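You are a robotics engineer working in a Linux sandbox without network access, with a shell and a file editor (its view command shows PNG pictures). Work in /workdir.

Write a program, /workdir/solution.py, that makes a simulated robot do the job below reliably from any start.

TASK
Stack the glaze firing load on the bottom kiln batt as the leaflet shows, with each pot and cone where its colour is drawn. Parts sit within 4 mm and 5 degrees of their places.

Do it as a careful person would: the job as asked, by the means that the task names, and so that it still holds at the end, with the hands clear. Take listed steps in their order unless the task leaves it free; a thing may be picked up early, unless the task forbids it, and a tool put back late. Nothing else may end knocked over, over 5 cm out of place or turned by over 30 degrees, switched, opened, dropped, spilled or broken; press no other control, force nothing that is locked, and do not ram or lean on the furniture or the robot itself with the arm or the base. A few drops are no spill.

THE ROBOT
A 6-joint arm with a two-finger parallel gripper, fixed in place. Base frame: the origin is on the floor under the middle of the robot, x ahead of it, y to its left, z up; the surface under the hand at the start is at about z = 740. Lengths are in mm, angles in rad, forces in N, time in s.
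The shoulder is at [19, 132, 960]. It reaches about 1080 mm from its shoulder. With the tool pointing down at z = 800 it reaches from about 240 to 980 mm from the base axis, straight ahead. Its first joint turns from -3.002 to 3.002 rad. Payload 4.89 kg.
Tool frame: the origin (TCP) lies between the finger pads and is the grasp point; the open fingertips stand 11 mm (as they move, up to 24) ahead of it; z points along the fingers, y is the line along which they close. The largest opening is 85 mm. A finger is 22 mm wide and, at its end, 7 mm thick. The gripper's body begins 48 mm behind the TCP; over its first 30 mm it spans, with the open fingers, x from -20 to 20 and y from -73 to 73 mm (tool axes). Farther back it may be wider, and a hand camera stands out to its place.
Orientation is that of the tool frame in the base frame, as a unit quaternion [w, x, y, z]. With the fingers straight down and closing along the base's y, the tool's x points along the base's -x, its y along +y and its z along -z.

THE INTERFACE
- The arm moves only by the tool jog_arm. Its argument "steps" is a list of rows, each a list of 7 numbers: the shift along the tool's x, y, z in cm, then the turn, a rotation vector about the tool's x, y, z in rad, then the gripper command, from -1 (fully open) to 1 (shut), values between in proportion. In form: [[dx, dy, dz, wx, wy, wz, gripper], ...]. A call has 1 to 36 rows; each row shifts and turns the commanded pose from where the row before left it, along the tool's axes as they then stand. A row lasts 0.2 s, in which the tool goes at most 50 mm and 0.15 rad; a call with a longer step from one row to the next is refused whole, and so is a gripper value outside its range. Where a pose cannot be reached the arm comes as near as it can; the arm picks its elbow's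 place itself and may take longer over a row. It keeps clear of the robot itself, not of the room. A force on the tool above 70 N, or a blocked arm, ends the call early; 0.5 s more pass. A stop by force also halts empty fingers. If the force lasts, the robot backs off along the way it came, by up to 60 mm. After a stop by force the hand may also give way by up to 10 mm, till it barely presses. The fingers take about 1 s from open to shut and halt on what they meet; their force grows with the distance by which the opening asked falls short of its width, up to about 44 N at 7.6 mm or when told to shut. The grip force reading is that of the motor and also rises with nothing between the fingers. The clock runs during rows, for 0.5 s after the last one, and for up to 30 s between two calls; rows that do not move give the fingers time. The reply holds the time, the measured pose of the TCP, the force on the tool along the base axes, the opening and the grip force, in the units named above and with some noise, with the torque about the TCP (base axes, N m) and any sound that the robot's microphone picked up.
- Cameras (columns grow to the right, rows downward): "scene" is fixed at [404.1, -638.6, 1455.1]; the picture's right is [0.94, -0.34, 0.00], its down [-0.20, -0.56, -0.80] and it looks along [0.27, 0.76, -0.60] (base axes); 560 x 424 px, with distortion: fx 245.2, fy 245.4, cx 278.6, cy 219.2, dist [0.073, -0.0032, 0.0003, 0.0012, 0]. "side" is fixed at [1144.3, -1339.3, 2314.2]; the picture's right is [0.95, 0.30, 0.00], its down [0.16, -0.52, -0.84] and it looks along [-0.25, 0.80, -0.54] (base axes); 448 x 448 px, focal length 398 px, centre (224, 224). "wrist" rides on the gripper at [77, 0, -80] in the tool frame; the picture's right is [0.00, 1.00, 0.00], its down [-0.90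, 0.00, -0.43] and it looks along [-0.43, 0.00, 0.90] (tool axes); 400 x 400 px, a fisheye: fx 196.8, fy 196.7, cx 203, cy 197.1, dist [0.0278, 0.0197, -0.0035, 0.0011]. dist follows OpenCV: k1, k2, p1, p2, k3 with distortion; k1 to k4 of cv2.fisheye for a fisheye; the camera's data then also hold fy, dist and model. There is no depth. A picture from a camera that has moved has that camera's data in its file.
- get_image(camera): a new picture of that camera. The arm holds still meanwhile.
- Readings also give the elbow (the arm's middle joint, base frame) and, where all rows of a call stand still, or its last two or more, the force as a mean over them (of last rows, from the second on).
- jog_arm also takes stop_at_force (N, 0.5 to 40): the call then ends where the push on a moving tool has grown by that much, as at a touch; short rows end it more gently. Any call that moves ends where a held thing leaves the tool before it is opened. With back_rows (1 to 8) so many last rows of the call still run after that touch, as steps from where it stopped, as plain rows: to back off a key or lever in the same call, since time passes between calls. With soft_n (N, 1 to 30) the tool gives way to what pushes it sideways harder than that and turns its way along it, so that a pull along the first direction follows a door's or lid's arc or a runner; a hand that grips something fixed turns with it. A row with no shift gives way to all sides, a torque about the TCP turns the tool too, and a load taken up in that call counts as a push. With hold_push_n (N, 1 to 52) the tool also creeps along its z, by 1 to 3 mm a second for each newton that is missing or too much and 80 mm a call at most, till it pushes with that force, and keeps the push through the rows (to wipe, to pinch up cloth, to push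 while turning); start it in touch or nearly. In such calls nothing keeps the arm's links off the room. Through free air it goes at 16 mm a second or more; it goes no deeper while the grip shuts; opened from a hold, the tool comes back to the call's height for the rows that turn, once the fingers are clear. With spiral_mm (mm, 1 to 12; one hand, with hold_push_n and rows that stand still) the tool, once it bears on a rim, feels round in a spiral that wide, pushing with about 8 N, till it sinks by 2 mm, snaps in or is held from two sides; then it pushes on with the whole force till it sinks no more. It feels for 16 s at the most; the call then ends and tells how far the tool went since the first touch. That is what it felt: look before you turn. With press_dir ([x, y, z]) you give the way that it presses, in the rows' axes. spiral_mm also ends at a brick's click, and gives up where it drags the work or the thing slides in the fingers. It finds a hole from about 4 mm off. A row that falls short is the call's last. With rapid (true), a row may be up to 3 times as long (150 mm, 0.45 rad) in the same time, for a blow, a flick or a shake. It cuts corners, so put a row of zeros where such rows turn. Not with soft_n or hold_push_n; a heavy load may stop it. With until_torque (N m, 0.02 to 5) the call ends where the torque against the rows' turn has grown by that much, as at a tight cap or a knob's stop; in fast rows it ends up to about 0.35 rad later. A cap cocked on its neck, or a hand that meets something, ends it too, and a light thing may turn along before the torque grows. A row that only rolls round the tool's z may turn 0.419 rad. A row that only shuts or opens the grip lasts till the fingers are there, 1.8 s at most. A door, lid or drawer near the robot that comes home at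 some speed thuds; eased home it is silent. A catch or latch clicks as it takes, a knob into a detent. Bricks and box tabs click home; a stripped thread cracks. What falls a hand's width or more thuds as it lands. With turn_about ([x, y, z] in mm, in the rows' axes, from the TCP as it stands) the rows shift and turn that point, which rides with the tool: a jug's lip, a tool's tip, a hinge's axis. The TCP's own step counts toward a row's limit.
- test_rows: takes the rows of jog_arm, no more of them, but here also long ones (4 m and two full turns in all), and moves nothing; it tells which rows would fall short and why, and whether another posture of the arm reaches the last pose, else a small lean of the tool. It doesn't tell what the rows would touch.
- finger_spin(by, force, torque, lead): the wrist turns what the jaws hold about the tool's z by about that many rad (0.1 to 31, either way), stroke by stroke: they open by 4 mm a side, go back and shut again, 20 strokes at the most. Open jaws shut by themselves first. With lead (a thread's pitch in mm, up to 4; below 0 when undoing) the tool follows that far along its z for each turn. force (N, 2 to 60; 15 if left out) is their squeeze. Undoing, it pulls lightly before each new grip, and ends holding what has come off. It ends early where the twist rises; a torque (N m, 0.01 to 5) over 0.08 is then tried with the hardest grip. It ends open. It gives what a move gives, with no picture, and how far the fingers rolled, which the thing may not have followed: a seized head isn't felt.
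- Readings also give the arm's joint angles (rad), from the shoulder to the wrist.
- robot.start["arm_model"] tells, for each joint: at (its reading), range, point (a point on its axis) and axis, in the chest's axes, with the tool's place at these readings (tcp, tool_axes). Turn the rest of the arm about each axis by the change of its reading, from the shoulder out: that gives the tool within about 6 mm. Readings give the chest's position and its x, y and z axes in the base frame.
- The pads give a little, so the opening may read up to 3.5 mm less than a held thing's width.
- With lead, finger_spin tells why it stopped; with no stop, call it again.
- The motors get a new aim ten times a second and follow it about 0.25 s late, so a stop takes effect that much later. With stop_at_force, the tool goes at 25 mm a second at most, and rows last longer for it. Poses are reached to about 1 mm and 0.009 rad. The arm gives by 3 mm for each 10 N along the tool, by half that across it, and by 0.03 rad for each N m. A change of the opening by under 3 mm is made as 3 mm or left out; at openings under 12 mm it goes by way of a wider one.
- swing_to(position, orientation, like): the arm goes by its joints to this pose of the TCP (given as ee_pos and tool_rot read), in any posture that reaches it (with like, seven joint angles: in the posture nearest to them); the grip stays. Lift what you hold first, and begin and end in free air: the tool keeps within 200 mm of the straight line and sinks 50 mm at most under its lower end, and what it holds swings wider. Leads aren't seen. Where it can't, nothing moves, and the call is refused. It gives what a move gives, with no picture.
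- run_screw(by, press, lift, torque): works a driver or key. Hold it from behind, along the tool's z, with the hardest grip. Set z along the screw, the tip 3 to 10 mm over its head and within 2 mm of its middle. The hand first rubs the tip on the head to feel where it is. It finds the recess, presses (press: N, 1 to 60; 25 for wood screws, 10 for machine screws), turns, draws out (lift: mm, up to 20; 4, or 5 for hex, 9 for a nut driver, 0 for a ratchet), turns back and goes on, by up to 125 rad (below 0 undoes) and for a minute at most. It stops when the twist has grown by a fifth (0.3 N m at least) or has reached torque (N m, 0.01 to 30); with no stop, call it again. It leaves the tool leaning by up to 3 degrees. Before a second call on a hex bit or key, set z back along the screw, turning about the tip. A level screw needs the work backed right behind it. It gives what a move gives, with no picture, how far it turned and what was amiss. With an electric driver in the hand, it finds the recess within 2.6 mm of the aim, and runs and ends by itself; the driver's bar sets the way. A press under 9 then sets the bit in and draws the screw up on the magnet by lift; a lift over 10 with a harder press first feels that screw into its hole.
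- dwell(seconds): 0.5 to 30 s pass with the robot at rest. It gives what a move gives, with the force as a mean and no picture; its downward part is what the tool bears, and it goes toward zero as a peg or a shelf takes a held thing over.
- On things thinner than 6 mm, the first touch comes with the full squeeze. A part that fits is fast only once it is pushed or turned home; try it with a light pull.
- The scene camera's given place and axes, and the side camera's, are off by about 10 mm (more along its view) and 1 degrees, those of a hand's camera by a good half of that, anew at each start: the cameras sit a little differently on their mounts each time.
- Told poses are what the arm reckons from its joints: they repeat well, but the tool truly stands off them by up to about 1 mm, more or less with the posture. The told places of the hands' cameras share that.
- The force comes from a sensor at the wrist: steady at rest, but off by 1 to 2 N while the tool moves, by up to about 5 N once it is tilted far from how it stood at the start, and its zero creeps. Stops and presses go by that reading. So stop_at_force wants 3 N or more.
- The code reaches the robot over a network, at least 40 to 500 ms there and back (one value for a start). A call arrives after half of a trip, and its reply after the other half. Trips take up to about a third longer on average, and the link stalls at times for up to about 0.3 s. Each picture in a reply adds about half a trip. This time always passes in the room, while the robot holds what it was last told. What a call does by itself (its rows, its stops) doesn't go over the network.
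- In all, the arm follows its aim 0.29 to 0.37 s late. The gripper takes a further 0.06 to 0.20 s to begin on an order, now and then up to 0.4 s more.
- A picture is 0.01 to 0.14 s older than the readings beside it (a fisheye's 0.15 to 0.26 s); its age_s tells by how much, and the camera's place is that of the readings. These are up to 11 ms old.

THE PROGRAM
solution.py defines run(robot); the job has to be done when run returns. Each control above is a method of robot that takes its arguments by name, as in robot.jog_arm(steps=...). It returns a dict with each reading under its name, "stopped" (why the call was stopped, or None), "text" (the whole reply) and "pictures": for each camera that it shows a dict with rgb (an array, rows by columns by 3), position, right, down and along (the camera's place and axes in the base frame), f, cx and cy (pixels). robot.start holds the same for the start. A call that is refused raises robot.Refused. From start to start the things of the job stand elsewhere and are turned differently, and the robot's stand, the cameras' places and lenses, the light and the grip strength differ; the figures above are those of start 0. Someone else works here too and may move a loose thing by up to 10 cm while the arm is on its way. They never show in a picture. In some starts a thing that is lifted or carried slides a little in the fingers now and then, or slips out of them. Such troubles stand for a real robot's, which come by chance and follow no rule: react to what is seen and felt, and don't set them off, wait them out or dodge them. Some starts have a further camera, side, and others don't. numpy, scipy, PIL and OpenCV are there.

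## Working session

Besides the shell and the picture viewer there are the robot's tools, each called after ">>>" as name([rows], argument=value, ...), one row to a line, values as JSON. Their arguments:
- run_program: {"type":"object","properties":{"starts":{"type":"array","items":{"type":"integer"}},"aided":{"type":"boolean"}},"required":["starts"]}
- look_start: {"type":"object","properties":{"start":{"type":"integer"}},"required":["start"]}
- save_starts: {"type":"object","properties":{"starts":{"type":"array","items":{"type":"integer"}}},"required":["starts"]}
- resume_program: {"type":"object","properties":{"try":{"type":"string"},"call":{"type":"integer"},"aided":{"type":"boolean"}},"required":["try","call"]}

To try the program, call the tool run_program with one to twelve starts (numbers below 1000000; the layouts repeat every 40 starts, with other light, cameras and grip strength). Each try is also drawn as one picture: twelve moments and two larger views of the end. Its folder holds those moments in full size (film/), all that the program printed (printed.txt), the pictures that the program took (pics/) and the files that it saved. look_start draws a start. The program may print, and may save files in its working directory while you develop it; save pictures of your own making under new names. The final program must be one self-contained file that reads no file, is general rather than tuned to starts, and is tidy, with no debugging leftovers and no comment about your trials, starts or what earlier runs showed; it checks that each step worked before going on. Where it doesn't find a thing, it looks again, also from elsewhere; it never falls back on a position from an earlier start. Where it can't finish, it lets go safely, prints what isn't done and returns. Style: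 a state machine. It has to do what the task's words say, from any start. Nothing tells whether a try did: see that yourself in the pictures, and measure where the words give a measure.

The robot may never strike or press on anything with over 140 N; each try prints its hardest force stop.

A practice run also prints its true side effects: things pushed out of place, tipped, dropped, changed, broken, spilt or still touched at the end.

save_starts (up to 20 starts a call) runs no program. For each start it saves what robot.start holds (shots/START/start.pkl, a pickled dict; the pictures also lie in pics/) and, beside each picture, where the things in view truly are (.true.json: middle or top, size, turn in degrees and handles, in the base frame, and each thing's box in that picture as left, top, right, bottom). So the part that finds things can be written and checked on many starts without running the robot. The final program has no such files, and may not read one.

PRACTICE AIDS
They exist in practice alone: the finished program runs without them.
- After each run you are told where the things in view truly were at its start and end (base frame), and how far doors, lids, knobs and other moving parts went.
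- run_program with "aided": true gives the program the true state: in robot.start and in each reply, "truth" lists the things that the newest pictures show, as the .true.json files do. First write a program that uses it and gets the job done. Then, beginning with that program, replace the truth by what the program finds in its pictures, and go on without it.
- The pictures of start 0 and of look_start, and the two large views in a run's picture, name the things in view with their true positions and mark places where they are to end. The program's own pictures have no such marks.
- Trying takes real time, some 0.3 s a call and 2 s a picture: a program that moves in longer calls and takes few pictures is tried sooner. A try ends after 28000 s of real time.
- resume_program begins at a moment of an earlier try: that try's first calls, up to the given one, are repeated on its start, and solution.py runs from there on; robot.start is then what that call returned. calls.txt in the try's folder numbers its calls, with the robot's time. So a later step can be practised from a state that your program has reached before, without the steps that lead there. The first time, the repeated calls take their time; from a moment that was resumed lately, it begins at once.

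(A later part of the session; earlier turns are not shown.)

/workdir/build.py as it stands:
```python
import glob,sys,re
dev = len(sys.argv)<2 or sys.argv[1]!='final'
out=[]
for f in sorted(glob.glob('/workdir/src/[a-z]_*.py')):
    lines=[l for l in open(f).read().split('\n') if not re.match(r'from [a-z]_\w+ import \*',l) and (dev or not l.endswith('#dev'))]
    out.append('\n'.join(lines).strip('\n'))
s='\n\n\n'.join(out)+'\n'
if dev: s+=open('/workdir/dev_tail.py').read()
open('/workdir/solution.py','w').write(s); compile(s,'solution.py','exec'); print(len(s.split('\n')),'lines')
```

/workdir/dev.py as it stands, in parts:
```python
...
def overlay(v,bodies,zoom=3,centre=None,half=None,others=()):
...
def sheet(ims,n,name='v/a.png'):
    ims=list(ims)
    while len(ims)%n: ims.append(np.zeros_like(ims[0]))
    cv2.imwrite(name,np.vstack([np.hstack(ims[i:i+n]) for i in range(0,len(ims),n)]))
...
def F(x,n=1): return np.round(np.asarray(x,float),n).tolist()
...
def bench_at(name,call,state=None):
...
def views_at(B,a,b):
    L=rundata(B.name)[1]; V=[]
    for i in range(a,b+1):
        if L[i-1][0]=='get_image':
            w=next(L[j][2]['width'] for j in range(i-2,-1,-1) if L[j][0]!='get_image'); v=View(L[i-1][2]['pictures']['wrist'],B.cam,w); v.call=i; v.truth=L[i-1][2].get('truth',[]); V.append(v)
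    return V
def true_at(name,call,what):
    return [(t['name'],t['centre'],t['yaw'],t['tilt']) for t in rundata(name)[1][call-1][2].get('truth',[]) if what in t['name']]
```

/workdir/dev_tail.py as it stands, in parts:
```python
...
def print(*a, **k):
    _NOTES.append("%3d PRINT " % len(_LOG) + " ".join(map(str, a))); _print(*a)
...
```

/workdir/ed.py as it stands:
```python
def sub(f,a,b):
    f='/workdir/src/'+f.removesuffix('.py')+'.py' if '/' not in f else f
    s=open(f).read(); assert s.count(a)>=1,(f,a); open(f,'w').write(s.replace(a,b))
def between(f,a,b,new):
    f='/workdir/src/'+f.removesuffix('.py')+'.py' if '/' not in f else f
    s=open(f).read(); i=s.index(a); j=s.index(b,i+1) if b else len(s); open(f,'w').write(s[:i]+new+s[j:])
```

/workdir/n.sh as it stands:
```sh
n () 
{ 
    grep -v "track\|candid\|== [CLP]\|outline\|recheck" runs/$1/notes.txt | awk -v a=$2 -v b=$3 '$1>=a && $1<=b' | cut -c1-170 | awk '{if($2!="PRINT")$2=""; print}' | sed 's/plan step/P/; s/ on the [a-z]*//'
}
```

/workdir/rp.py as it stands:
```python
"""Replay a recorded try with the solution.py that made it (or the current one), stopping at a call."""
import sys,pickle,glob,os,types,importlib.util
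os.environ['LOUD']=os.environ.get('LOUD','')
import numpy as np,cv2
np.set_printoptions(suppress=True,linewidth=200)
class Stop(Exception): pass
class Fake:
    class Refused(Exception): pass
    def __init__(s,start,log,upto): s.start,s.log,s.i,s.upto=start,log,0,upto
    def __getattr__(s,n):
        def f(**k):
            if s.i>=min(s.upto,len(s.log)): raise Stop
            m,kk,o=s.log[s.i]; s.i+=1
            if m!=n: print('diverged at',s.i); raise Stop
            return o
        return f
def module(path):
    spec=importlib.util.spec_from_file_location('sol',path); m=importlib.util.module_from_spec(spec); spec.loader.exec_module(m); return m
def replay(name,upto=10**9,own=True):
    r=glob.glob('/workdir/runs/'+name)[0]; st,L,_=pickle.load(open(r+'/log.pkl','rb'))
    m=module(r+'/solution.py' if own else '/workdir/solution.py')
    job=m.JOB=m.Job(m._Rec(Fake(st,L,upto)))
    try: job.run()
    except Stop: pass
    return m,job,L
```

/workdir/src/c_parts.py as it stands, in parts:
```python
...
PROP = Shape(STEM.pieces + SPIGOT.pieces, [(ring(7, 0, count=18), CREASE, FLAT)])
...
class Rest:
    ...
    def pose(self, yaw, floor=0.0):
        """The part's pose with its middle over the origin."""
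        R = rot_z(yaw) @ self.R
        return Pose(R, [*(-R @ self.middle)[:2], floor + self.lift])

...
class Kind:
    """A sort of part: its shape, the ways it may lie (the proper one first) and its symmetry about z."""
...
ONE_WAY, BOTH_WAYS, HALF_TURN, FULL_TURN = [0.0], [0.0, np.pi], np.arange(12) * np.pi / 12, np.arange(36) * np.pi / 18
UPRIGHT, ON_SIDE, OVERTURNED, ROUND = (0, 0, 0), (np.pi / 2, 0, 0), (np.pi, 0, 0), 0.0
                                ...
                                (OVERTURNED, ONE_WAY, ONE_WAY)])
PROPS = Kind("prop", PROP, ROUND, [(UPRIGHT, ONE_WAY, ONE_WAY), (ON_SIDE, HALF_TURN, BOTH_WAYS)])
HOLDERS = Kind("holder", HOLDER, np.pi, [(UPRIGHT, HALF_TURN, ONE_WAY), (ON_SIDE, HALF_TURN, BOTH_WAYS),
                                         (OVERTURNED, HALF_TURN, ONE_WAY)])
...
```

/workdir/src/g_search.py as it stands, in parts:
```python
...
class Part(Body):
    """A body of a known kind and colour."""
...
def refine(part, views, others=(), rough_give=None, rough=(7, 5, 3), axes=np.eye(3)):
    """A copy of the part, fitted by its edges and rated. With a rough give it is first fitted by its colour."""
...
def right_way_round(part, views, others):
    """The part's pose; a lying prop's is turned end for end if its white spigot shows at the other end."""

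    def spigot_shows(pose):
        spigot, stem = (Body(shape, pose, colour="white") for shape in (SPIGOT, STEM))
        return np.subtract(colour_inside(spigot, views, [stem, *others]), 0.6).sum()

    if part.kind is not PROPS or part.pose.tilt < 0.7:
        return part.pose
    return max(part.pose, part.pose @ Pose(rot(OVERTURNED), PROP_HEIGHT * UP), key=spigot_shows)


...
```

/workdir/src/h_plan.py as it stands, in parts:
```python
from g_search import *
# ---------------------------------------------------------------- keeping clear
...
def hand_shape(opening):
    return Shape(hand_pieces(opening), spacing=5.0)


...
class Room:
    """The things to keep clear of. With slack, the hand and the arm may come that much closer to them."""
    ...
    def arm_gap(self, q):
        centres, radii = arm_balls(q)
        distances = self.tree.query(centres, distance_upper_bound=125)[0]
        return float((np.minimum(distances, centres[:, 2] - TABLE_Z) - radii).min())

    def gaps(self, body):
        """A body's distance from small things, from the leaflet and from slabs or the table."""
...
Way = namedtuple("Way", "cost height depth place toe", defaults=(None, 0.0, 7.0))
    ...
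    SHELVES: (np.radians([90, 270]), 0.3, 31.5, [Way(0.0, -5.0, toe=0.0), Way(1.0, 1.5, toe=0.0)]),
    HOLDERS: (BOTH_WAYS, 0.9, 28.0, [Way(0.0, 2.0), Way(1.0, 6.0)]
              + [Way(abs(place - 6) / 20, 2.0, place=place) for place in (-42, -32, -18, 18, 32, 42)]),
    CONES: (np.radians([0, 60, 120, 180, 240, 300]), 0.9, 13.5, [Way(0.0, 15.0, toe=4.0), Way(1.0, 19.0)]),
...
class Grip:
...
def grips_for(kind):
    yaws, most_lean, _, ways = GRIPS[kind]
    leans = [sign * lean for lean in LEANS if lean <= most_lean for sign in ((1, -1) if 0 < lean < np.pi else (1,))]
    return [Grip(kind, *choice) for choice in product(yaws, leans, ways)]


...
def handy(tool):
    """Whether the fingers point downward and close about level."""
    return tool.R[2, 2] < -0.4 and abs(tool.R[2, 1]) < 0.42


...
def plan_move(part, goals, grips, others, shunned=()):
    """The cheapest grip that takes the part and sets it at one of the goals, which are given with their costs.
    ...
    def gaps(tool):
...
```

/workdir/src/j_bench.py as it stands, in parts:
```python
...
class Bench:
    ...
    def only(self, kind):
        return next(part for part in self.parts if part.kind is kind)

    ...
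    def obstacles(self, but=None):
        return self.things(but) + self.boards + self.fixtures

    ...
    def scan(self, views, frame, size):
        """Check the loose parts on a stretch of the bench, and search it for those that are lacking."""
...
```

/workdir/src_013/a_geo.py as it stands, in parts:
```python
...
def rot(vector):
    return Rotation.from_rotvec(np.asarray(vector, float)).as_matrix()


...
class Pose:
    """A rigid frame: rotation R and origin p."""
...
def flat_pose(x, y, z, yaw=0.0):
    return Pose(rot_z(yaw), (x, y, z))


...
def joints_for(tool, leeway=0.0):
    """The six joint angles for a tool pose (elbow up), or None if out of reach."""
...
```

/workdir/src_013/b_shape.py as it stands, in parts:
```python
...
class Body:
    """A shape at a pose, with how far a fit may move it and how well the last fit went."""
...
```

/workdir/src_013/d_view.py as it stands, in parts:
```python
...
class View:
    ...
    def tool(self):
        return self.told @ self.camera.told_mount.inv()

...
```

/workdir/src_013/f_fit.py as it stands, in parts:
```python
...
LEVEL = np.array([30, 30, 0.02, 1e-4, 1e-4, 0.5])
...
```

```bash
cd /workdir && export OMP_NUM_THREADS=1 OPENBLAS_NUM_THREADS=1 && python - <<'E'
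from ed import *
sub('c_parts','''PROPS = Kind("prop", PROP, ROUND, [(UPRIGHT, ONE_WAY, ONE_WAY), (ON_SIDE, HALF_TURN, BOTH_WAYS)])''','''PROPS = Kind("prop", PROP, ROUND, [(UPRIGHT, ONE_WAY, ONE_WAY), (ON_SIDE, HALF_TURN, BOTH_WAYS),
                                   (OVERTURNED, ONE_WAY, ONE_WAY)])''')
E
python build.py; cat > t.py <<'E'
from dev import *
os.environ['LOUD']='1'
B=bench_at('013_start62',262,'SEEK'); V=views_at(B,263,268)
B.scan(V,flat_pose(673,-349,0),(380,380))
E
python t.py | grep prop | cut -c1-200; python - <<'E' | tail -12 | cut -c1-160
import os; os.environ['LOUD']='1'
import rp; rp.replay('013_start62',60,own=False)
E
```

```text
2379 lines
recheck white prop <673.6 -348.8 757.4 y-165 t0> 0.39 379
outline prop 7 (0.44 <674.5 -347.5 822.0 y0 t180>) (0.32 <671.5 -350.5 749.0 y0 t0>) (0.16 <644.5 -338.0 753.0 y0 t90>) (0.14 <632.0 -392.5 753.0 y90 t90>)
candidates white prop (<673.7 -348.9 757.3 y-5 t0> 0.58 0.85) (<673.6 -348.8 757.4 y11 t0> 0.51 0.77) (<673.6 -348.8 757.4 y-165 t0> 0.51 0.78) (<673.6 -348.8 757.2 y3 t0> 0.58 0.84) (<673.6 -348.8 75
 54   74 in hand True [-1.02 -0.14 0.01] 0.12 0.63 72 50.70
 54   75 track batt <-0.1 0.2 0.0 y-0.0 t0.0> 0.83 236
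 55   75 touch True [-0.36 0.00 0.34] [-0.30 -0.20 1.40]
 55   75 == RELEASE
 57   75 == CHECK
 58   75 track batt <-0.1 -0.3 0.0 y0.0 t0.0> 0.86 277
 58   75 check <0.2 -0.8 -0.0 y-120.0 t0.0> 0.65 95
 58   75 == CHOOSE
 58   77 plan step 2: white setter at [0.0, -36.0] on the batt <933.4 -269.3 749.0 y97.9 t0.0> 1.01 (2.00 None 0.00 7.00 -0.28 [-0.49 1.14 0.84 2.20 1.41 2.53])
 58   77 == LOCATE
 60   77 locate [-0.43 -0.05 0.00] 0.72 0.94 85 (0.85 0.97 0.97)
 60   77 == PICK
```

```bash
cd /workdir && export OMP_NUM_THREADS=1 OPENBLAS_NUM_THREADS=1 && python t.py | grep "candidates white prop" | cut -c1-900
```

```text
candidates white prop (<673.7 -348.9 757.3 y-5 t0> 0.58 0.85) (<673.6 -348.8 757.4 y11 t0> 0.51 0.77) (<673.6 -348.8 757.4 y-165 t0> 0.51 0.78) (<673.6 -348.8 757.2 y3 t0> 0.58 0.84) (<673.6 -348.8 757.4 y-45 t0> 0.51 0.77)
```

```bash
cd /workdir && export OMP_NUM_THREADS=1 OPENBLAS_NUM_THREADS=1 && cat > t.py <<'E'
from dev import *
B=bench_at('013_start62',262,'SEEK'); V=views_at(B,263,268)
p=Part(PROPS,'white',Pose(rot(OVERTURNED),(674,-348.5,822)))
for g in (None,LEVEL):
    q=refine(p,V,[],g); print(F(q.pose.p),q.pose.tilt,q.support,q.match,q.seen)
print(true_at('013_start62',268,'prop'))
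sheet([overlay(v,[q],4,q.centre,50) for v in V],3)
E
python t.py
```

```text
[673.6, -349.0, 822.7] 3.139395163134119 0.571949522346729 0.8432919383049011 343
[673.6, -349.0, 822.7] 3.137750184474434 0.5750274629230112 0.8441402912139893 344
[('kiln prop', [674.0, -348.0, 785.0], 142.0, 180), ('kiln prop', [791.0, -75.0, 788.0], -155.0, 0), ('kiln prop', [806.0, 100.0, 788.0], 75.0, 0)]
```

```bash
cd /workdir && export OMP_NUM_THREADS=1 OPENBLAS_NUM_THREADS=1 && python - <<'E'
from ed import *
sub('g_search','if part.kind is not PROPS or part.pose.tilt < 0.7:','if part.kind is not PROPS or abs(part.pose.R[2, 2]) > 0.7:')
E
python build.py; cat > t.py <<'E'
from dev import *
os.environ['LOUD']='1'
B=bench_at('013_start62',262,'SEEK'); V=views_at(B,263,268)
B.scan(V,flat_pose(673,-349,0),(380,380))
E
python t.py | grep prop | cut -c1-200
```

```text
2379 lines
recheck white prop <673.6 -348.8 757.4 y-165 t0> 0.39 379
found white prop <673.6 -349.1 822.0 y-0 t180> 0.46 345 True
candidates white prop (<673.6 -349.0 822.8 y-5 t180> 0.58 0.85) (<673.6 -348.8 757.4 y11 t0> 0.51 0.77) (<673.6 -348.8 757.4 y-165 t0> 0.51 0.78)
```

>>> run_program(starts=[178,102,59,73,72,63,65,70], aided=true)

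```text
start 178: the program ran to its end; ended at 832 s after 345 calls; force stops 0; side effects: none; picture: runs/014_start178/film.png
truly, at the start (base frame, mm): bottom kiln batt middle [529.0, 624.0, 750.0], turned -135.0 degrees; kiln prop middle [728.0, 257.0, 785.0], turned -119.0 degrees; round setter middle [898.0, 492.0, 754.0], turned 49.0 degrees; kiln prop middle [695.0, 315.0, 785.0], turned -80.0 degrees; round setter middle [786.0, 614.0, 754.0], turned -91.0 degrees; kiln prop middle [534.0, 446.0, 776.0], turned -91.0 degrees; round setter middle [795.0, 437.0, 754.0], turned 99.0 degrees; blue thumb pot middle [719.0, 518.0, 771.0], turned 135.0 degrees; yellow thumb pot middle [777.0, 319.0, 771.0], turned 135.0 degrees; teal thumb pot middle [715.0, 395.0, 771.0], turned -86.0 degrees; pink thumb pot middle [860.0, 373.0, 771.0], turned -19.0 degrees; green thumb pot middle [641.0, 474.0, 771.0], turned 65.0 degrees; perforated shelf middle [316.0, 749.0, 773.0], turned 137.0 degrees; cone holder middle [440.0, 948.0, 757.0], turned 16.0 degrees; red firing cone middle [352.0, 875.0, 779.0], turned 137.0 degrees; white firing cone middle [440.0, 793.0, 779.0], turned 137.0 degrees
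truly, at the end (base frame, mm): bottom kiln batt middle [529.0, 624.0, 750.0], turned -135.0 degrees; kiln prop middle [551.0, 727.0, 788.0], turned -78.0 degrees; round setter middle [504.0, 650.0, 757.0], turned 36.0 degrees; kiln prop middle [426.0, 604.0, 788.0], turned -45.0 degrees; round setter middle [594.0, 643.0, 757.0], turned -77.0 degrees; kiln prop middle [571.0, 583.0, 788.0], turned -91.0 degrees; round setter middle [509.0, 559.0, 757.0], turned 125.0 degrees; blue thumb pot middle [594.0, 644.0, 779.0], turned 145.0 degrees; yellow thumb pot middle [505.0, 650.0, 779.0], turned 160.0 degrees; teal thumb pot middle [509.0, 560.0, 779.0], turned -72.0 degrees; pink thumb pot middle [602.0, 645.0, 848.0], turned 8.0 degrees; green thumb pot middle [507.0, 552.0, 848.0], turned 71.0 degrees; perforated shelf middle [529.0, 624.0, 822.0], turned -135.0 degrees; cone holder middle [496.0, 658.0, 834.0], turned 45.0 degrees; red firing cone middle [523.0, 683.0, 860.0], turned 104.0 degrees; white firing cone middle [498.0, 658.0, 860.0], turned 106.0 degrees
The load is stacked.
calls 345 real 1787 cpu 193

start 102: the program ran to its end; ended at 770 s after 310 calls; force stops 0; side effects: none; picture: runs/014_start102/film.png
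truly, at the start (base frame, mm): bottom kiln batt middle [857.0, 8.0, 750.0], turned -95.0 degrees; kiln prop middle [590.0, -427.0, 753.0], turned 132.0 degrees; round setter middle [927.0, -369.0, 754.0], turned -126.0 degrees; kiln prop middle [541.0, -256.0, 776.0], turned 178.0 degrees; round setter middle [934.0, -269.0, 754.0], turned -21.0 degrees; kiln prop middle [668.0, 40.0, 776.0], turned 66.0 degrees; round setter middle [906.0, -192.0, 754.0], turned 90.0 degrees; blue thumb pot middle [830.0, -264.0, 771.0], turned -86.0 degrees; yellow thumb pot middle [729.0, -346.0, 771.0], turned 171.0 degrees; teal thumb pot middle [833.0, -358.0, 771.0], turned 147.0 degrees; pink thumb pot middle [749.0, -261.0, 771.0], turned 44.0 degrees; green thumb pot middle [744.0, -192.0, 771.0], turned 90.0 degrees; perforated shelf middle [738.0, 299.0, 773.0], turned 89.0 degrees; cone holder middle [928.0, 210.0, 757.0], turned -88.0 degrees; red firing cone middle [857.0, 356.0, 779.0], turned 89.0 degrees; white firing cone middle [854.0, 236.0, 779.0], turned 89.0 degrees
truly, at the end (base frame, mm): bottom kiln batt middle [857.0, 8.0, 750.0], turned -95.0 degrees; kiln prop middle [915.0, 3.0, 788.0], turned 153.0 degrees; round setter middle [893.0, 64.0, 757.0], turned -91.0 degrees; kiln prop middle [792.0, -75.0, 788.0], turned -158.0 degrees; round setter middle [821.0, 9.0, 757.0], turned 1.0 degrees; kiln prop middle [806.0, 100.0, 788.0], turned 67.0 degrees; round setter middle [884.0, -55.0, 757.0], turned 101.0 degrees; blue thumb pot middle [895.0, 64.0, 779.0], turned -67.0 degrees; yellow thumb pot middle [822.0, 10.0, 779.0], turned -163.0 degrees; teal thumb pot middle [884.0, -56.0, 779.0], turned 172.0 degrees; pink thumb pot middle [900.0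, 70.0, 848.0], turned 64.0 degrees; green thumb pot middle [889.0, -60.0, 848.0], turned 107.0 degrees; perforated shelf middle [858.0, 7.0, 822.0], turned -95.0 degrees; cone holder middle [812.0, 10.0, 834.0], turned -95.0 degrees; red firing cone middle [816.0, 44.0, 860.0], turned 24.0 degrees; white firing cone middle [814.0, 8.0, 860.0], turned 25.0 degrees
pick: the setter has left the fingers
The load is stacked.
calls 310 real 1738 cpu 137

start 59: the program ran to its end; ended at 909 s after 351 calls; force stops 0; side effects: none; picture: runs/014_start59/film.png
truly, at the start (base frame, mm): bottom kiln batt middle [780.0, 96.0, 750.0], turned 93.0 degrees; kiln prop middle [669.0, -296.0, 785.0], turned -7.0 degrees; round setter middle [930.0, -272.0, 754.0], turned 127.0 degrees; kiln prop middle [579.0, -228.0, 753.0], turned -90.0 degrees; round setter middle [906.0, -180.0, 754.0], turned 90.0 degrees; kiln prop middle [623.0, 114.0, 776.0], turned -13.0 degrees; round setter middle [944.0, -49.0, 753.0], turned 136.0 degrees; blue thumb pot middle [858.0, -81.0, 771.0], turned 158.0 degrees; yellow thumb pot middle [744.0, -268.0, 771.0], turned 90.0 degrees; teal thumb pot middle [839.0, -280.0, 771.0], turned -95.0 degrees; pink thumb pot middle [793.0, -193.0, 771.0], turned -99.0 degrees; green thumb pot middle [753.0, -115.0, 771.0], turned -137.0 degrees; perforated shelf middle [714.0, 415.0, 773.0], turned 91.0 degrees; cone holder middle [950.0, 297.0, 757.0], turned 132.0 degrees; red firing cone middle [831.0, 476.0, 779.0], turned 91.0 degrees; white firing cone middle [833.0, 356.0, 779.0], turned 91.0 degrees
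truly, at the end (base frame, mm): bottom kiln batt middle [780.0, 96.0, 750.0], turned 93.0 degrees; kiln prop middle [842.0, 11.0, 788.0], turned 16.0 degrees; round setter middle [745.0, 154.0, 757.0], turned 151.0 degrees; kiln prop middle [834.0, 186.0, 788.0], turned -63.0 degrees; round setter middle [750.0, 35.0, 757.0], turned 109.0 degrees; kiln prop middle [721.0, 93.0, 788.0], turned -19.0 degrees; round setter middle [816.0, 96.0, 757.0], turned 137.0 degrees; blue thumb pot middle [750.0, 34.0, 779.0], turned 165.0 degrees; yellow thumb pot middle [816.0, 97.0, 779.0], turned 119.0 degrees; teal thumb pot middle [745.0, 154.0, 779.0], turned -61.0 degrees; pink thumb pot middle [747.0, 28.0, 848.0], turned -86.0 degrees; green thumb pot middle [741.0, 160.0, 848.0], turned -115.0 degrees; perforated shelf middle [779.0, 95.0, 822.0], turned 93.0 degrees; cone holder middle [827.0, 98.0, 834.0], turned 93.0 degrees; red firing cone middle [828.0, 61.0, 860.0], turned -27.0 degrees; white firing cone middle [829.0, 98.0, 860.0], turned 92.0 degrees
pick: the hand didn't get down to the prop
The load is stacked.
calls 351 real 1905 cpu 152

start 73: the program ran to its end; ended at 700 s after 288 calls; force stops 0; side effects: none; picture: runs/014_start73/film.png
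truly, at the start (base frame, mm): bottom kiln batt middle [752.0, 52.0, 750.0], turned 140.0 degrees; kiln prop middle [682.0, -334.0, 785.0], turned -13.0 degrees; round setter middle [952.0, -304.0, 754.0], turned 79.0 degrees; kiln prop middle [591.0, -262.0, 753.0], turned -85.0 degrees; round setter middle [920.0, -208.0, 754.0], turned 61.0 degrees; kiln prop middle [662.0, -142.0, 785.0], turned 90.0 degrees; round setter middle [892.0, -127.0, 754.0], turned -109.0 degrees; blue thumb pot middle [756.0, -160.0, 771.0], turned -121.0 degrees; yellow thumb pot middle [743.0, -318.0, 771.0], turned 90.0 degrees; teal thumb pot middle [827.0, -353.0, 771.0], turned 94.0 degrees; pink thumb pot middle [799.0, -236.0, 771.0], turned 97.0 degrees; green thumb pot middle [726.0, -228.0, 771.0], turned -94.0 degrees; perforated shelf middle [715.0, 330.0, 773.0], turned 90.0 degrees; cone holder middle [928.0, 403.0, 757.0], turned -121.0 degrees; red firing cone middle [832.0, 390.0, 779.0], turned 90.0 degrees; white firing cone middle [832.0, 270.0, 779.0], turned 90.0 degrees
truly, at the end (base frame, mm): bottom kiln batt middle [752.0, 52.0, 750.0], turned 140.0 degrees; kiln prop middle [857.0, 40.0, 788.0], turned 22.0 degrees; round setter middle [686.0, 65.0, 757.0], turned 170.0 degrees; kiln prop middle [722.0, 153.0, 788.0], turned 32.0 degrees; round setter middle [776.0, 81.0, 757.0], turned 74.0 degrees; kiln prop middle [715.0, 8.0, 788.0], turned 122.0 degrees; round setter middle [778.0, -11.0, 757.0], turned -97.0 degrees; blue thumb pot middle [778.0, -11.0, 779.0], turned -112.0 degrees; yellow thumb pot middle [777.0, 79.0, 779.0], turned 123.0 degrees; teal thumb pot middle [686.0, 66.0, 779.0], turned 115.0 degrees; pink thumb pot middle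 [782.0, -17.0, 848.0], turned 111.0 degrees; green thumb pot middle [681.0, 67.0, 848.0], turned -63.0 degrees; perforated shelf middle [753.0, 52.0, 822.0], turned 140.0 degrees; cone holder middle [785.0, 89.0, 834.0], turned -40.0 degrees; red firing cone middle [810.0, 67.0, 860.0], turned -101.0 degrees; white firing cone middle [786.0, 87.0, 860.0], turned 20.0 degrees
The load is stacked.
calls 288 real 1627 cpu 153

start 72: the program ran to its end; ended at 699 s after 263 calls; force stops 0; side effects: none; picture: runs/014_start72/film.png
truly, at the start (base frame, mm): bottom kiln batt middle [783.0, 159.0, 750.0], turned 158.0 degrees; kiln prop middle [511.0, -236.0, 776.0], turned 69.0 degrees; round setter middle [905.0, -218.0, 754.0], turned 90.0 degrees; kiln prop middle [636.0, -157.0, 785.0], turned -57.0 degrees; round setter middle [821.0, -14.0, 754.0], turned 15.0 degrees; kiln prop middle [648.0, 8.0, 776.0], turned -95.0 degrees; round setter middle [928.0, -133.0, 754.0], turned 128.0 degrees; blue thumb pot middle [755.0, -118.0, 771.0], turned 60.0 degrees; yellow thumb pot middle [728.0, -248.0, 771.0], turned -56.0 degrees; teal thumb pot middle [833.0, -234.0, 771.0], turned 18.0 degrees; pink thumb pot middle [897.0, -44.0, 771.0], turned 59.0 degrees; green thumb pot middle [743.0, -42.0, 771.0], turned 90.0 degrees; perforated shelf middle [715.0, 435.0, 773.0], turned 90.0 degrees; cone holder middle [927.0, 302.0, 754.0], turned 180.0 degrees; red firing cone middle [832.0, 494.0, 779.0], turned 90.0 degrees; white firing cone middle [832.0, 374.0, 779.0], turned 90.0 degrees
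truly, at the end (base frame, mm): bottom kiln batt middle [783.0, 159.0, 750.0], turned 158.0 degrees; kiln prop middle [723.0, 246.0, 788.0], turned 118.0 degrees; round setter middle [716.0, 152.0, 757.0], turned 108.0 degrees; kiln prop middle [887.0, 181.0, 788.0], turned -40.0 degrees; round setter middle [828.0, 108.0, 757.0], turned 26.0 degrees; kiln prop middle [762.0, 105.0, 788.0], turned -83.0 degrees; round setter middle [797.0, 193.0, 757.0], turned 154.0 degrees; blue thumb pot middle [828.0, 107.0, 779.0], turned 77.0 degrees; teal thumb pot middle [717.0, 151.0, 779.0], turned 46.0 degrees; pink thumb pot middle [833.0, 103.0, 848.0], turned 76.0 degrees; green thumb pot middle [710.0, 150.0, 848.0], turned 106.0 degrees; perforated shelf middle [784.0, 160.0, 822.0], turned 158.0 degrees; cone holder middle [927.0, 302.0, 754.0], turned 180.0 degrees; red firing cone middle [832.0, 494.0, 779.0], turned 90.0 degrees; white firing cone middle [832.0, 374.0, 779.0], turned 90.0 degrees; grey firing cone middle [832.0, 434.0, 779.0], turned 90.0 degrees
locate: the prop lies the other way round
choose: there is no grip for step 7: terracotta holder at [0.0, -48.0] on the shelf
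choose: there is no grip for step 7: terracotta holder at [0.0, -48.0] on the shelf
choose: there is no grip for step 7: terracotta holder at [0.0, -48.0] on the shelf
choose: there is no grip for step 7: terracotta holder at [0.0, -48.0] on the shelf
Not done: step 7: terracotta holder at [0.0, -48.0] on the shelf
Not done: step 8: red cone at [-36.0, 0.0] on the holder
Not done: step 8: white cone at [0.0, 0.0] on the holder
Not done: step 8: grey cone at [36.0, 0.0] on the holder
calls 263 real 1527 cpu 165

start 63: the program ran to its end; ended at 911 s after 330 calls; force stops 0; side effects: none; picture: runs/014_start63/film.png
truly, at the start (base frame, mm): bottom kiln batt middle [855.0, 128.0, 750.0], turned 162.0 degrees; kiln prop middle [633.0, -294.0, 776.0], turned 169.0 degrees; round setter middle [999.0, -249.0, 754.0], turned -72.0 degrees; kiln prop middle [703.0, -206.0, 785.0], turned 24.0 degrees; round setter middle [781.0, -168.0, 754.0], turned -159.0 degrees; kiln prop middle [707.0, -27.0, 776.0], turned 101.0 degrees; round setter middle [863.0, -173.0, 754.0], turned -58.0 degrees; blue thumb pot middle [980.0, -94.0, 771.0], turned 176.0 degrees; yellow thumb pot middle [794.0, -268.0, 771.0], turned 90.0 degrees; teal thumb pot middle [924.0, -267.0, 771.0], turned 16.0 degrees; pink thumb pot middle [940.0, -163.0, 771.0], turned -11.0 degrees; green thumb pot middle [803.0, -92.0, 771.0], turned -53.0 degrees; perforated shelf middle [757.0, 396.0, 773.0], turned 85.0 degrees; cone holder middle [966.0, 426.0, 757.0], turned 53.0 degrees; red firing cone middle [879.0, 447.0, 779.0], turned 85.0 degrees; white firing cone middle [869.0, 327.0, 779.0], turned 85.0 degrees
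truly, at the end (base frame, mm): bottom kiln batt middle [855.0, 128.0, 750.0], turned 162.0 degrees; kiln prop middle [957.0, 156.0, 788.0], turned -151.0 degrees; round setter middle [865.0, 161.0, 757.0], turned -48.0 degrees; kiln prop middle [789.0, 211.0, 788.0], turned 64.0 degrees; round setter middle [789.0, 116.0, 757.0], turned -135.0 degrees; kiln prop middle [837.0, 72.0, 788.0], turned 110.0 degrees; round setter middle [901.0, 80.0, 757.0], turned -34.0 degrees; blue thumb pot middle [902.0, 79.0, 779.0], turned -178.0 degrees; yellow thumb pot middle [866.0, 163.0, 779.0], turned 123.0 degrees; teal thumb pot middle [787.0, 116.0, 779.0], turned 39.0 degrees; pink thumb pot middle [906.0, 74.0, 848.0], turned 11.0 degrees; green thumb pot middle [782.0, 114.0, 848.0], turned -41.0 degrees; perforated shelf middle [855.0, 128.0, 822.0], turned 162.0 degrees; cone holder middle [869.0, 175.0, 834.0], turned -18.0 degrees; red firing cone middle [903.0, 163.0, 860.0], turned 41.0 degrees; white firing cone middle [870.0, 173.0, 860.0], turned 43.0 degrees
carry: stopped in row 7: the held thing left the tool; the commanded pose is now the measured one
pick: the fingers shut to 44 mm on the setter
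The load is stacked.
calls 330 real 1858 cpu 145

start 65: the program ran to its end; ended at 823 s after 323 calls; force stops 0; side effects: none; picture: runs/014_start65/film.png
truly, at the start (base frame, mm): bottom kiln batt middle [751.0, 164.0, 750.0], turned 99.0 degrees; kiln prop middle [647.0, -218.0, 785.0], turned -139.0 degrees; round setter middle [943.0, -218.0, 754.0], turned -176.0 degrees; kiln prop middle [514.0, -167.0, 776.0], turned 153.0 degrees; round setter middle [905.0, -130.0, 754.0], turned 90.0 degrees; kiln prop middle [666.0, -61.0, 785.0], turned -86.0 degrees; round setter middle [940.0, -46.0, 754.0], turned -88.0 degrees; blue thumb pot middle [834.0, -63.0, 771.0], turned 178.0 degrees; yellow thumb pot middle [797.0, -249.0, 771.0], turned 61.0 degrees; teal thumb pot middle [871.0, -229.0, 771.0], turned 175.0 degrees; pink thumb pot middle [780.0, -138.0, 771.0], turned -174.0 degrees; green thumb pot middle [763.0, -70.0, 771.0], turned 113.0 degrees; perforated shelf middle [714.0, 467.0, 773.0], turned 86.0 degrees; cone holder middle [940.0, 481.0, 757.0], turned -102.0 degrees; red firing cone middle [835.0, 519.0, 779.0], turned 86.0 degrees; white firing cone middle [827.0, 400.0, 779.0], turned 86.0 degrees
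truly, at the end (base frame, mm): bottom kiln batt middle [751.0, 164.0, 750.0], turned 99.0 degrees; round setter middle [710.0, 217.0, 757.0], turned -145.0 degrees; kiln prop middle [694.0, 155.0, 788.0], turned -172.0 degrees; kiln prop middle [822.0, 86.0, 788.0], turned -75.0 degrees; round setter middle [729.0, 99.0, 757.0], turned -83.0 degrees; blue thumb pot middle [730.0, 99.0, 779.0], turned -168.0 degrees; teal thumb pot middle [711.0, 217.0, 779.0], turned -146.0 degrees; pink thumb pot middle [727.0, 93.0, 848.0], turned -156.0 degrees; green thumb pot middle [707.0, 223.0, 848.0], turned 143.0 degrees; perforated shelf middle [752.0, 163.0, 822.0], turned 99.0 degrees; cone holder middle [800.0, 170.0, 834.0], turned -81.0 degrees; red firing cone middle [806.0, 134.0, 860.0], turned -21.0 degrees; white firing cone middle [803.0, 171.0, 860.0], turned 99.0 degrees; grey firing cone middle [797.0, 206.0, 860.0], turned 100.0 degrees; leaflet middle [460.0, 98.0, 873.0], turned 99.0 degrees; ware board middle [790.0, -130.0, 744.0], turned 90.0 degrees
locate: the prop lies the other way round
The load is stacked.
calls 323 real 1774 cpu 176

start 70: the program ran to its end; ended at 891 s after 305 calls; force stops 0; side effects: none; picture: runs/014_start70/film.png
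truly, at the start (base frame, mm): bottom kiln batt middle [837.0, 72.0, 750.0], turned -84.0 degrees; kiln prop middle [684.0, -328.0, 785.0], turned -110.0 degrees; round setter middle [933.0, -335.0, 754.0], turned -99.0 degrees; kiln prop middle [496.0, -209.0, 776.0], turned -166.0 degrees; round setter middle [912.0, -236.0, 754.0], turned 85.0 degrees; kiln prop middle [670.0, -93.0, 785.0], turned -3.0 degrees; round setter middle [914.0, -118.0, 754.0], turned -52.0 degrees; blue thumb pot middle [839.0, -142.0, 771.0], turned 85.0 degrees; yellow thumb pot middle [736.0, -209.0, 771.0], turned 19.0 degrees; teal thumb pot middle [754.0, -317.0, 771.0], turned 1.0 degrees; pink thumb pot middle [807.0, -209.0, 771.0], turned 100.0 degrees; green thumb pot middle [823.0, -310.0, 771.0], turned -94.0 degrees; perforated shelf middle [715.0, 330.0, 773.0], turned 90.0 degrees; cone holder middle [934.0, 309.0, 757.0], turned -146.0 degrees; red firing cone middle [832.0, 390.0, 779.0], turned 90.0 degrees; white firing cone middle [832.0, 270.0, 779.0], turned 90.0 degrees
truly, at the end (base frame, mm): bottom kiln batt middle [837.0, 72.0, 750.0], turned -84.0 degrees; kiln prop middle [895.0, 79.0, 788.0], turned -74.0 degrees; kiln prop middle [771.0, 154.0, 788.0], turned -114.0 degrees; round setter middle [801.0, 69.0, 757.0], turned 104.0 degrees; kiln prop middle [789.0, -21.0, 788.0], turned 1.0 degrees; round setter middle [875.0, 17.0, 757.0], turned -46.0 degrees; yellow thumb pot middle [801.0, 69.0, 779.0], turned 39.0 degrees; teal thumb pot middle [876.0, 16.0, 779.0], turned 22.0 degrees; pink thumb pot middle [866.0, 143.0, 848.0], turned 125.0 degrees; green thumb pot middle [880.0, 11.0, 848.0], turned -75.0 degrees; perforated shelf middle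 [837.0, 73.0, 822.0], turned -84.0 degrees; cone holder middle [790.0, 68.0, 834.0], turned -84.0 degrees; red firing cone middle [788.0, 104.0, 860.0], turned 38.0 degrees; white firing cone middle [791.0, 68.0, 860.0], turned 37.0 degrees; grey firing cone middle [795.0, 32.0, 860.0], turned 36.0 degrees; leaflet middle [512.0, 95.0, 873.0], turned 90.0 degrees
pick: the fingers shut to 39 mm on the pot
The load is stacked.
calls 305 real 1818 cpu 143
```

```bash
cd /workdir; ls runs/014_start72; source n.sh; grep -n "prop" runs/014_start72/notes.txt | cut -c1-210 | head -24; grep -n "holder" runs/014_start72/notes.txt | cut -c1-230 | head -12; echo; grep -n "prop" runs/014_start65/notes.txt | cut -c1-210 | head -24
```

```text
calls.txt
film
film.png
log.pkl
notes.txt
pics
printed.txt
solution.py
states.pkl
28: 46  280 found white prop <648.8 8.7 740.0 y101.2 t0.0> 0.61 577 True
29: 46  280 found white prop <512.2 -235.5 740.0 y62.3 t0.0> 0.55 469 True
30: 46  281 found white prop <636.4 -156.5 813.0 y33.0 t180.0> 0.53 411 True
31: 46  281 candidates white prop (<636.6 -156.5 814.1 y29.2 t179.5> 0.65 0.92) (<635.9 -156.5 777.7 y116.4 t0.7> 0.29 0.62) (<648.7 8.7 805.5 y121.1 t179.9> 0.66 0.93) (<648.8 8.7 739.9 y97.9 t0.0> 0.68 0.90) 
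129:124  724 plan step 4: white prop at [0.0, 58.0] on the batt <648.8 8.7 740.0 y101.2 t0.0> 0.65 (48 14 0.00 7.00 0.00 [-0.21 0.52 1.89 2.40 1.57 1.42])
146:142  807 plan step 4: white prop at [88.0, -58.0] on the batt <512.2 -235.5 740.0 y62.3 t0.0> 0.77 (48 14 0.00 7.00 0.28 [-0.86 0.41 2.05 2.29 1.35 -2.23])
163:157  894 plan step 4: white prop at [-88.0, -58.0] on the batt <636.4 -156.5 813.0 y33.0 t180.0> inf None
164:157  917 plan aside prop 3.80 (48 5 0.00 7.00 -2.36 False 40.00 [-0.82 0.62 1.96 2.35 0.81 -1.90] <729.1 -189.9 762.0 y-56.6 t90.0>)
177:170 1004 plan step 4: white prop at [-88.0, -58.0] on the batt <730.4 -187.2 762.0 y124.2 t90.0> 1.34 (48 5 0.00 7.00 0.42 [-0.92 0.88 1.97 2.97 0.42 1.70])
180:172 PRINT locate: the prop lies the other way round
183:173 1023 plan step 4: white prop at [-88.0, -58.0] on the batt <674.1 -224.3 761.5 y123.0 t89.5> 1.87 (48 5 0.00 7.00 0.70 [-0.27 1.09 0.90 1.34 2.18 -0.64])
208:195 1141 review step 4: white prop at [0.0, 58.0] on the batt <0.0 -0.6 0.0 y-6.5 t0.0> 0.63 313
209:195 1141 review step 4: white prop at [-88.0, -58.0] on the batt <0.4 -0.3 0.0 y0.8 t0.0> 0.62 213
210:195 1141 review step 4: white prop at [88.0, -58.0] on the batt <-0.4 -0.5 0.0 y0.7 t0.0> 0.69 321
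22: 46  252 found terracotta holder <927.6 307.4 747.7 y179.8 t32.1> 0.64 1006 False
23: 46  252 candidates terracotta holder (<927.6 307.4 747.7 y179.8 t32.1> 0.71 0.90) (<927.7 305.4 758.6 y180.0 t171.7> 0.35 0.86) (<946.1 302.1 738.1 y-179.9 t4.2> 0.28 0.71) (<939.9 304.6 756.2 y179.9 t169.1> 0.31 0.78) (<909.5
259:238 1374 plan step 7: terracotta holder at [0.0, -48.0] on the shelf <927.6 307.4 747.7 y179.8 t32.1> inf None
260:238 1382 plan aside holder inf None
261:238 PRINT choose: there is no grip for step 7: terracotta holder at [0.0, -48.0] on the shelf
264:244 1419 recheck terracotta holder <927.7 307.0 747.5 y179.7 t31.0> 0.66 584
265:244 1419 found terracotta holder <927.7 307.0 747.5 y179.7 t31.0> 0.66 584 False
271:244 1419 plan step 7: terracotta holder at [0.0, -48.0] on the shelf <927.7 307.0 747.5 y179.7 t31.0> inf None
272:244 1426 plan aside holder inf None
273:244 PRINT choose: there is no grip for step 7: terracotta holder at [0.0, -48.0] on the shelf
276:250 1453 recheck terracotta holder <927.8 307.0 747.1 y179.7 t30.9> 0.63 624
277:250 1453 found terracotta holder <927.8 307.0 747.1 y179.7 t30.9> 0.63 624 False

28: 46  254 found white prop <514.0 -167.1 740.0 y77.8 t0.0> 0.59 521 True
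29: 46  255 found white prop <666.4 -61.7 749.0 y163.0 t0.0> 0.57 593 True
30: 46  255 found white prop <647.2 -218.7 814.4 y144.7 t179.7> 0.58 435 False
31: 46  255 candidates white prop (<647.2 -218.7 814.4 y144.7 t179.7> 0.67 0.86) (<666.3 -61.8 814.8 y118.3 t179.8> 0.63 0.91) (<513.7 -167.0 739.6 y76.1 t0.3> 0.69 0.88) (<513.6 -167.3 811.2 y112.7 t179.7> 0.5
129:124  714 plan step 4: white prop at [-88.0, -58.0] on the batt <666.4 -61.7 749.0 y163.0 t0.0> 0.60 (48 14 0.00 7.00 0.00 [-0.32 0.53 1.82 2.35 1.57 1.28])
146:139  794 plan step 4: white prop at [0.0, 58.0] on the batt <514.0 -167.1 740.0 y77.8 t0.0> 1.24 (48 14 0.00 7.00 0.28 [-0.71 0.39 2.05 2.20 1.43 -2.61])
163:157  889 plan step 4: white prop at [88.0, -58.0] on the batt <647.2 -218.7 814.4 y144.7 t179.7> inf None
164:157  910 plan aside prop 3.98 (48 5 0.00 7.00 -2.36 False 40.00 [-0.88 0.66 2.09 2.93 0.80 -1.32] <715.8 -194.0 762.0 y-57.3 t90.0>)
177:170  994 plan step 4: white prop at [88.0, -58.0] on the batt <716.9 -194.6 762.0 y120.9 t90.0> 1.32 (48 5 0.00 7.00 0.42 [-0.95 0.88 2.03 3.09 0.43 1.78])
180:172 PRINT locate: the prop lies the other way round
183:173 1011 plan step 4: white prop at [88.0, -58.0] on the batt <659.7 -229.1 761.7 y121.0 t89.8> 2.33 (48 5 0.00 7.00 0.87 [-0.32 0.97 1.11 1.58 2.08 -0.73])
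208:194 1123 review step 4: white prop at [0.0, 58.0] on the batt <-0.0 -0.5 0.0 y0.3 t0.0> 0.63 358
209:194 1123 review step 4: white prop at [-88.0, -58.0] on the batt <-0.2 -0.5 0.0 y1.2 t0.0> 0.65 327
210:194 1123 review step 4: white prop at [88.0, -58.0] on the batt <-0.6 -0.5 -0.0 y-2.7 t0.0> 0.68 363
```

```bash
cd /workdir && export OMP_NUM_THREADS=1 OPENBLAS_NUM_THREADS=1 && python - <<'E'
from ed import *
sub('c_parts','''[(UPRIGHT, ONE_WAY, ONE_WAY), (ON_SIDE, HALF_TURN, BOTH_WAYS),
                                   (OVERTURNED, ONE_WAY, ONE_WAY)])''','''[(UPRIGHT, ONE_WAY, ONE_WAY), (ON_SIDE, HALF_TURN, BOTH_WAYS)])''')
sub('h_plan','abs(tool.R[2, 1]) < 0.42','abs(tool.R[2, 1]) < 0.6')
sub('h_plan','[Way(0.0, 2.0), Way(1.0, 6.0)]\n','[Way(0.0, 2.0), Way(1.0, 6.0), Way(2.0, 9.5)]\n')
E
cat > t.py <<'E'
from dev import *
B=bench_at('014_start72',238,'CHOOSE'); H=B.only(HOLDERS); pl=B.places[-4]
c,g,t,goal=plan_move(H,[(0.0,B.goal(pl))],grips_for(HOLDERS),B.obstacles(H))
print(c,g and g.sort,t and F(joints_for(t),2))
room=Room(B.obstacles())
for g in grips_for(HOLDERS):
    if g.sort[0].place==0 and g.sort[0].height>5 and abs(g.sort[1])<.45:
        t=H.pose@g.approach; q=joints_for(t)
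        print(g.sort[0].height,F(g.sort[1:],2),q is not None and round(room.arm_gap(q)),F(room.gaps(Body(hand_shape(round(g.opening)),t))),F(room.gaps(Body(hand_shape(28),t))))
V=views_at(B,239,244); sheet([overlay(v,[H],3,H.centre,70) for v in V],3)
E
python t.py
```

```text
5.500439227714311 (Way(cost=2.0, height=9.5, depth=None, place=0.0, toe=7.0), np.float64(0.0), 3.141592653589793) [0.03, 1.23, 0.67, 1.92, 1.01, 0.04]
6.0 [0.0, 0.0] False [7.0, 40.0, -1.4] [-0.0, 40.0, 1.0]
9.5 [0.0, 0.0] False [7.0, 40.0, 1.5] [-0.0, 40.0, 2.1]
6.0 [0.14, 0.0] False [7.0, 40.0, -1.4] [-0.0, 40.0, 1.0]
9.5 [0.14, 0.0] False [7.0, 40.0, 1.5] [-0.0, 40.0, 4.0]
6.0 [-0.14, 0.0] False [3.1, 40.0, -3.2] [-0.0, 40.0, -1.4]
9.5 [-0.14, 0.0] False [3.1, 40.0, -3.9] [-0.0, 40.0, -1.8]
6.0 [0.28, 0.0] False [7.0, 40.0, -1.5] [-0.0, 40.0, 1.0]
9.5 [0.28, 0.0] False [7.0, 40.0, 1.5] [-0.0, 40.0, 4.0]
6.0 [-0.28, 0.0] 8 [-0.9, 40.0, -3.2] [-0.0, 40.0, -2.8]
9.5 [-0.28, 0.0] 9 [-0.9, 40.0, -3.8] [-0.0, 40.0, -3.5]
6.0 [0.42, 0.0] False [7.0, 40.0, -1.5] [-0.0, 40.0, 1.0]
9.5 [0.42, 0.0] False [7.0, 40.0, 1.4] [-0.0, 40.0, 4.0]
6.0 [-0.42, 0.0] -14 [-0.9, 40.0, -3.6] [-0.0, 40.0, -3.2]
9.5 [-0.42, 0.0] -11 [-1.0, 40.0, -3.6] [-0.0, 40.0, -3.4]
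6.0 [0.0, 3.14] 6 [7.0, 40.0, -1.4] [-0.0, 40.0, 1.0]
9.5 [0.0, 3.14] 7 [7.0, 40.0, 1.5] [-0.0, 40.0, 2.1]
6.0 [0.14, 3.14] 1 [3.1, 40.0, -3.2] [-0.0, 40.0, -1.4]
9.5 [0.14, 3.14] 1 [3.1, 40.0, -3.9] [-0.0, 40.0, -1.8]
6.0 [-0.14, 3.14] -51 [7.0, 40.0, -1.4] [-0.0, 40.0, 1.0]
9.5 [-0.14, 3.14] -49 [7.0, 40.0, 1.5] [-0.0, 40.0, 4.0]
6.0 [0.28, 3.14] -1 [-0.9, 40.0, -3.2] [-0.0, 40.0, -2.8]
9.5 [0.28, 3.14] -2 [-0.9, 40.0, -3.8] [-0.0, 40.0, -3.5]
6.0 [-0.28, 3.14] False [7.0, 40.0, -1.5] [-0.0, 40.0, 1.0]
9.5 [-0.28, 3.14] False [7.0, 40.0, 1.5] [-0.0, 40.0, 4.0]
6.0 [0.42, 3.14] -14 [-0.9, 40.0, -3.6] [-0.0, 40.0, -3.2]
9.5 [0.42, 3.14] -11 [-1.0, 40.0, -3.8] [-0.0, 40.0, -3.4]
6.0 [-0.42, 3.14] False [7.0, 40.0, -1.5] [-0.0, 40.0, 1.0]
9.5 [-0.42, 3.14] False [7.0, 40.0, 1.4] [-0.0, 40.0, 4.0]
```

```bash
cd /workdir && source n.sh; grep -n PRINT runs/014_start{59,102,63,70}/notes.txt | cut -c1-120; for r in 59 102 63 70; do echo "--- $r"; grep -v "track\|candid\|== [CLP]\|outline" runs/014_start$r/notes.txt | grep -B4 -A9 "PRINT [pc]" | cut -c1-175 | awk '{if($2!="PRINT")$2=""; print}'; done
```

```text
runs/014_start59/notes.txt:167:161 PRINT pick: the hand didn't get down to the prop
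runs/014_start59/notes.txt:375:351 PRINT The load is stacked.
runs/014_start102/notes.txt:74: 77 PRINT pick: the setter has left the fingers
runs/014_start102/notes.txt:338:310 PRINT The load is stacked.
runs/014_start63/notes.txt:45: 53 PRINT carry: stopped in row 7: the held thing left the tool; the commanded pose is now
runs/014_start63/notes.txt:78: 79 PRINT pick: the fingers shut to 44 mm on the setter
runs/014_start63/notes.txt:365:330 PRINT The load is stacked.
runs/014_start70/notes.txt:104:103 PRINT pick: the fingers shut to 39 mm on the pot
runs/014_start70/notes.txt:337:305 PRINT The load is stacked.
--- 59
154  == RELEASE
157  check <0.0 0.3 0.0 y-0.1 t0.0> 0.57 126
157  plan step 4: white prop at [88.0, -58.0] on the batt <614.9 -228.5 753.0 y-90.3 t90.0> 1.56 (48 5 0.00 7.00 0.56 [-1.05 0.94 2.41 4.03 0.75 2.40])
159  locate [-1.08 0.59 0.00] 0.75 0.97 107 (0.99)
161 PRINT pick: the hand didn't get down to the prop
161  == RECOVER
162  == SEEK
168  recheck white prop <614.3 -228.3 753.6 y-90.4 t90.5> 0.70 354
168  found white prop <614.4 -228.3 753.0 y-90.6 t90.0> 0.68 356 True
168  plan step 4: white prop at [88.0, -58.0] on the batt <614.4 -228.3 753.0 y-90.6 t90.0> 1.70 (48 5 0.00 7.00 0.70 [-1.00 0.80 2.42 3.81 0.88 2.37])
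170  locate [-0.42 0.25 0.00] 0.86 0.97 107 (0.99)
173  gripped <0.3 -0.1 0.9 y0.3 t0.3> [-1.00 -1.70 0.90] 25.70 23.70
177  in hand True [1.43 -0.19 0.03] 0.03 0.60 77 25.70
179  in hand True [-0.02 0.04 0.02] -0.04 0.61 77 25.70
--- 102
71  check <1.0 0.4 -0.0 y-101.9 t0.0> 0.67 89
71  plan step 2: white setter at [-60.0, 32.0] on the batt <927.8 -369.2 749.0 y96.2 t0.0> 1.53 (2.00 None 0.00 7.00 -0.56 [-0.61 1.14 0.99 2.64 1.34 2.75])
73  locate [-0.46 -0.11 0.00] 0.79 0.87 78 (0.94)
76  gripped <-0.3 -0.1 -0.5 y-0.2 t0.4> [-0.40 0.10 1.50] 50.80 19.60
 77 PRINT pick: the setter has left the fingers
77  == RECOVER
79  == SEEK
85  recheck blue pot <830.4 -264.0 748.9 y98.9 t0.4> 0.68 212
85  found blue pot <830.5 -264.2 749.0 y96.4 t0.0> 0.67 211 True
85  recheck teal pot <833.7 -358.3 748.8 y59.2 t0.2> 0.58 358
85  found teal pot <833.6 -358.3 749.0 y60.1 t0.0> 0.58 358 True
85  found white setter <927.8 -369.9 749.0 y5.6 t0.0> 0.67 280 True
85  plan step 2: white setter at [-60.0, 32.0] on the batt <927.8 -369.9 749.0 y5.6 t0.0> 1.53 (2.00 None 0.00 7.00 -0.56 [-0.61 1.14 0.99 2.64 1.34 2.76])
87  locate [-0.53 -0.13 0.00] 0.86 0.91 77 (0.97)
--- 63
45  found grey cone <871.6 387.5 749.0 y-35.8 t0.0> 0.50 321 True
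45  plan step 2: white setter at [-60.0, 32.0] on the batt <862.1 -172.6 749.0 y63.0 t0.0> 0.64 (2.00 None 0.00 7.00 0.00 [-0.38 1.00 1.03 2.03 1.57 0.36])
47  locate [0.47 -0.15 0.00] 0.78 0.93 95 (0.99 0.95 0.96 0.99 0.87 0.95 0.95 0.94 0.99)
50  gripped <0.2 -0.4 -0.6 y0.2 t0.1> [-0.40 -0.90 2.90] 50.50 22.80
 53 PRINT carry: stopped in row 7: the held thing left the tool; the commanded pose is now the measured one
53  == RECOVER
55  == SEEK
61  recheck blue pot <979.3 -93.6 749.6 y113.5 t0.4> 0.58 229
61  found blue pot <979.4 -93.5 749.0 y111.5 t0.0> 0.57 231 True
61  recheck pink pot <938.7 -162.9 747.9 y77.9 t1.1> 0.72 102
61  found pink pot <939.3 -162.3 749.0 y75.3 t0.0> 0.69 101 True
61  recheck green pot <802.6 -91.7 749.5 y62.0 t0.1> 0.57 367
61  found green pot <802.4 -91.7 749.0 y56.8 t0.0> 0.57 367 True
61  found white setter <886.7 -78.7 749.0 y-30.5 t0.0> 0.65 272 True
-- 
74  check <0.9 -0.7 -0.0 y178.6 t0.0> 0.61 96
74  plan step 2: white setter at [60.0, 32.0] on the batt <780.2 -167.6 749.0 y92.0 t0.0> 0.61 (2.00 None 0.00 7.00 0.00 [-0.41 0.83 1.38 2.21 1.57 0.86])
76  locate [0.12 0.03 0.00] 0.76 0.94 96 (0.98 0.97 0.99 0.95 0.66)
79  gripped <-0.7 0.3 0.2 y0.1 t0.2> [0.50 0.30 0.00] 44.00 0.20
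 79 PRINT pick: the fingers shut to 44 mm on the setter
79  == RECOVER
81  == SEEK
87  recheck yellow pot <792.6 -266.7 749.2 y127.3 t1.1> 0.64 321
87  found yellow pot <793.0 -267.4 749.0 y130.0 t0.0> 0.63 316 True
87  recheck teal pot <923.4 -266.2 748.9 y-31.0 t0.1> 0.66 306
87  found teal pot <923.3 -266.3 749.0 y-26.1 t0.0> 0.66 308 True
87  recheck white setter <780.5 -168.8 748.6 y96.0 t3.3> -0.00 285
87  recheck white prop <706.9 -26.5 740.9 y134.9 t0.4> 0.61 227
87  found white prop <707.0 -26.5 740.0 y137.0 t0.0> 0.59 227 True
--- 70
98  check <-1.0 0.1 -0.0 y-112.4 t0.0> 0.69 98
98  plan step 3: yellow pot at [0.0, -36.0] on the batt <735.5 -208.3 749.0 y118.7 t0.0> 0.61 (39 12 0.00 7.00 0.00 [-0.49 0.73 1.50 2.22 1.57 -0.73])
100  locate [0.43 0.05 -0.00] 0.78 0.94 112 (0.98 0.97 0.85 0.98 0.96 0.97)
103  gripped <-0.5 -0.0 0.5 y0.1 t0.3> [1.10 0.00 1.00] 39.10 0.10
103 PRINT pick: the fingers shut to 39 mm on the pot
103  == RECOVER
105  == SEEK
111  recheck yellow pot <736.5 -206.1 749.0 y118.5 t11.0> -0.00 370
111  recheck teal pot <753.2 -315.9 748.9 y88.6 t0.5> 0.58 357
111  found teal pot <753.3 -316.2 749.0 y90.1 t0.0> 0.58 356 True
111  recheck pink pot <806.1 -208.1 748.5 y70.5 t1.0> 0.55 366
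111  found pink pot <806.5 -208.5 749.0 y69.0 t0.0> 0.55 367 True
111  recheck green pot <822.0 -308.8 748.6 y107.6 t0.7> 0.59 308
111  found green pot <822.0 -309.0 749.0 y107.1 t0.0> 0.57 308 True
```

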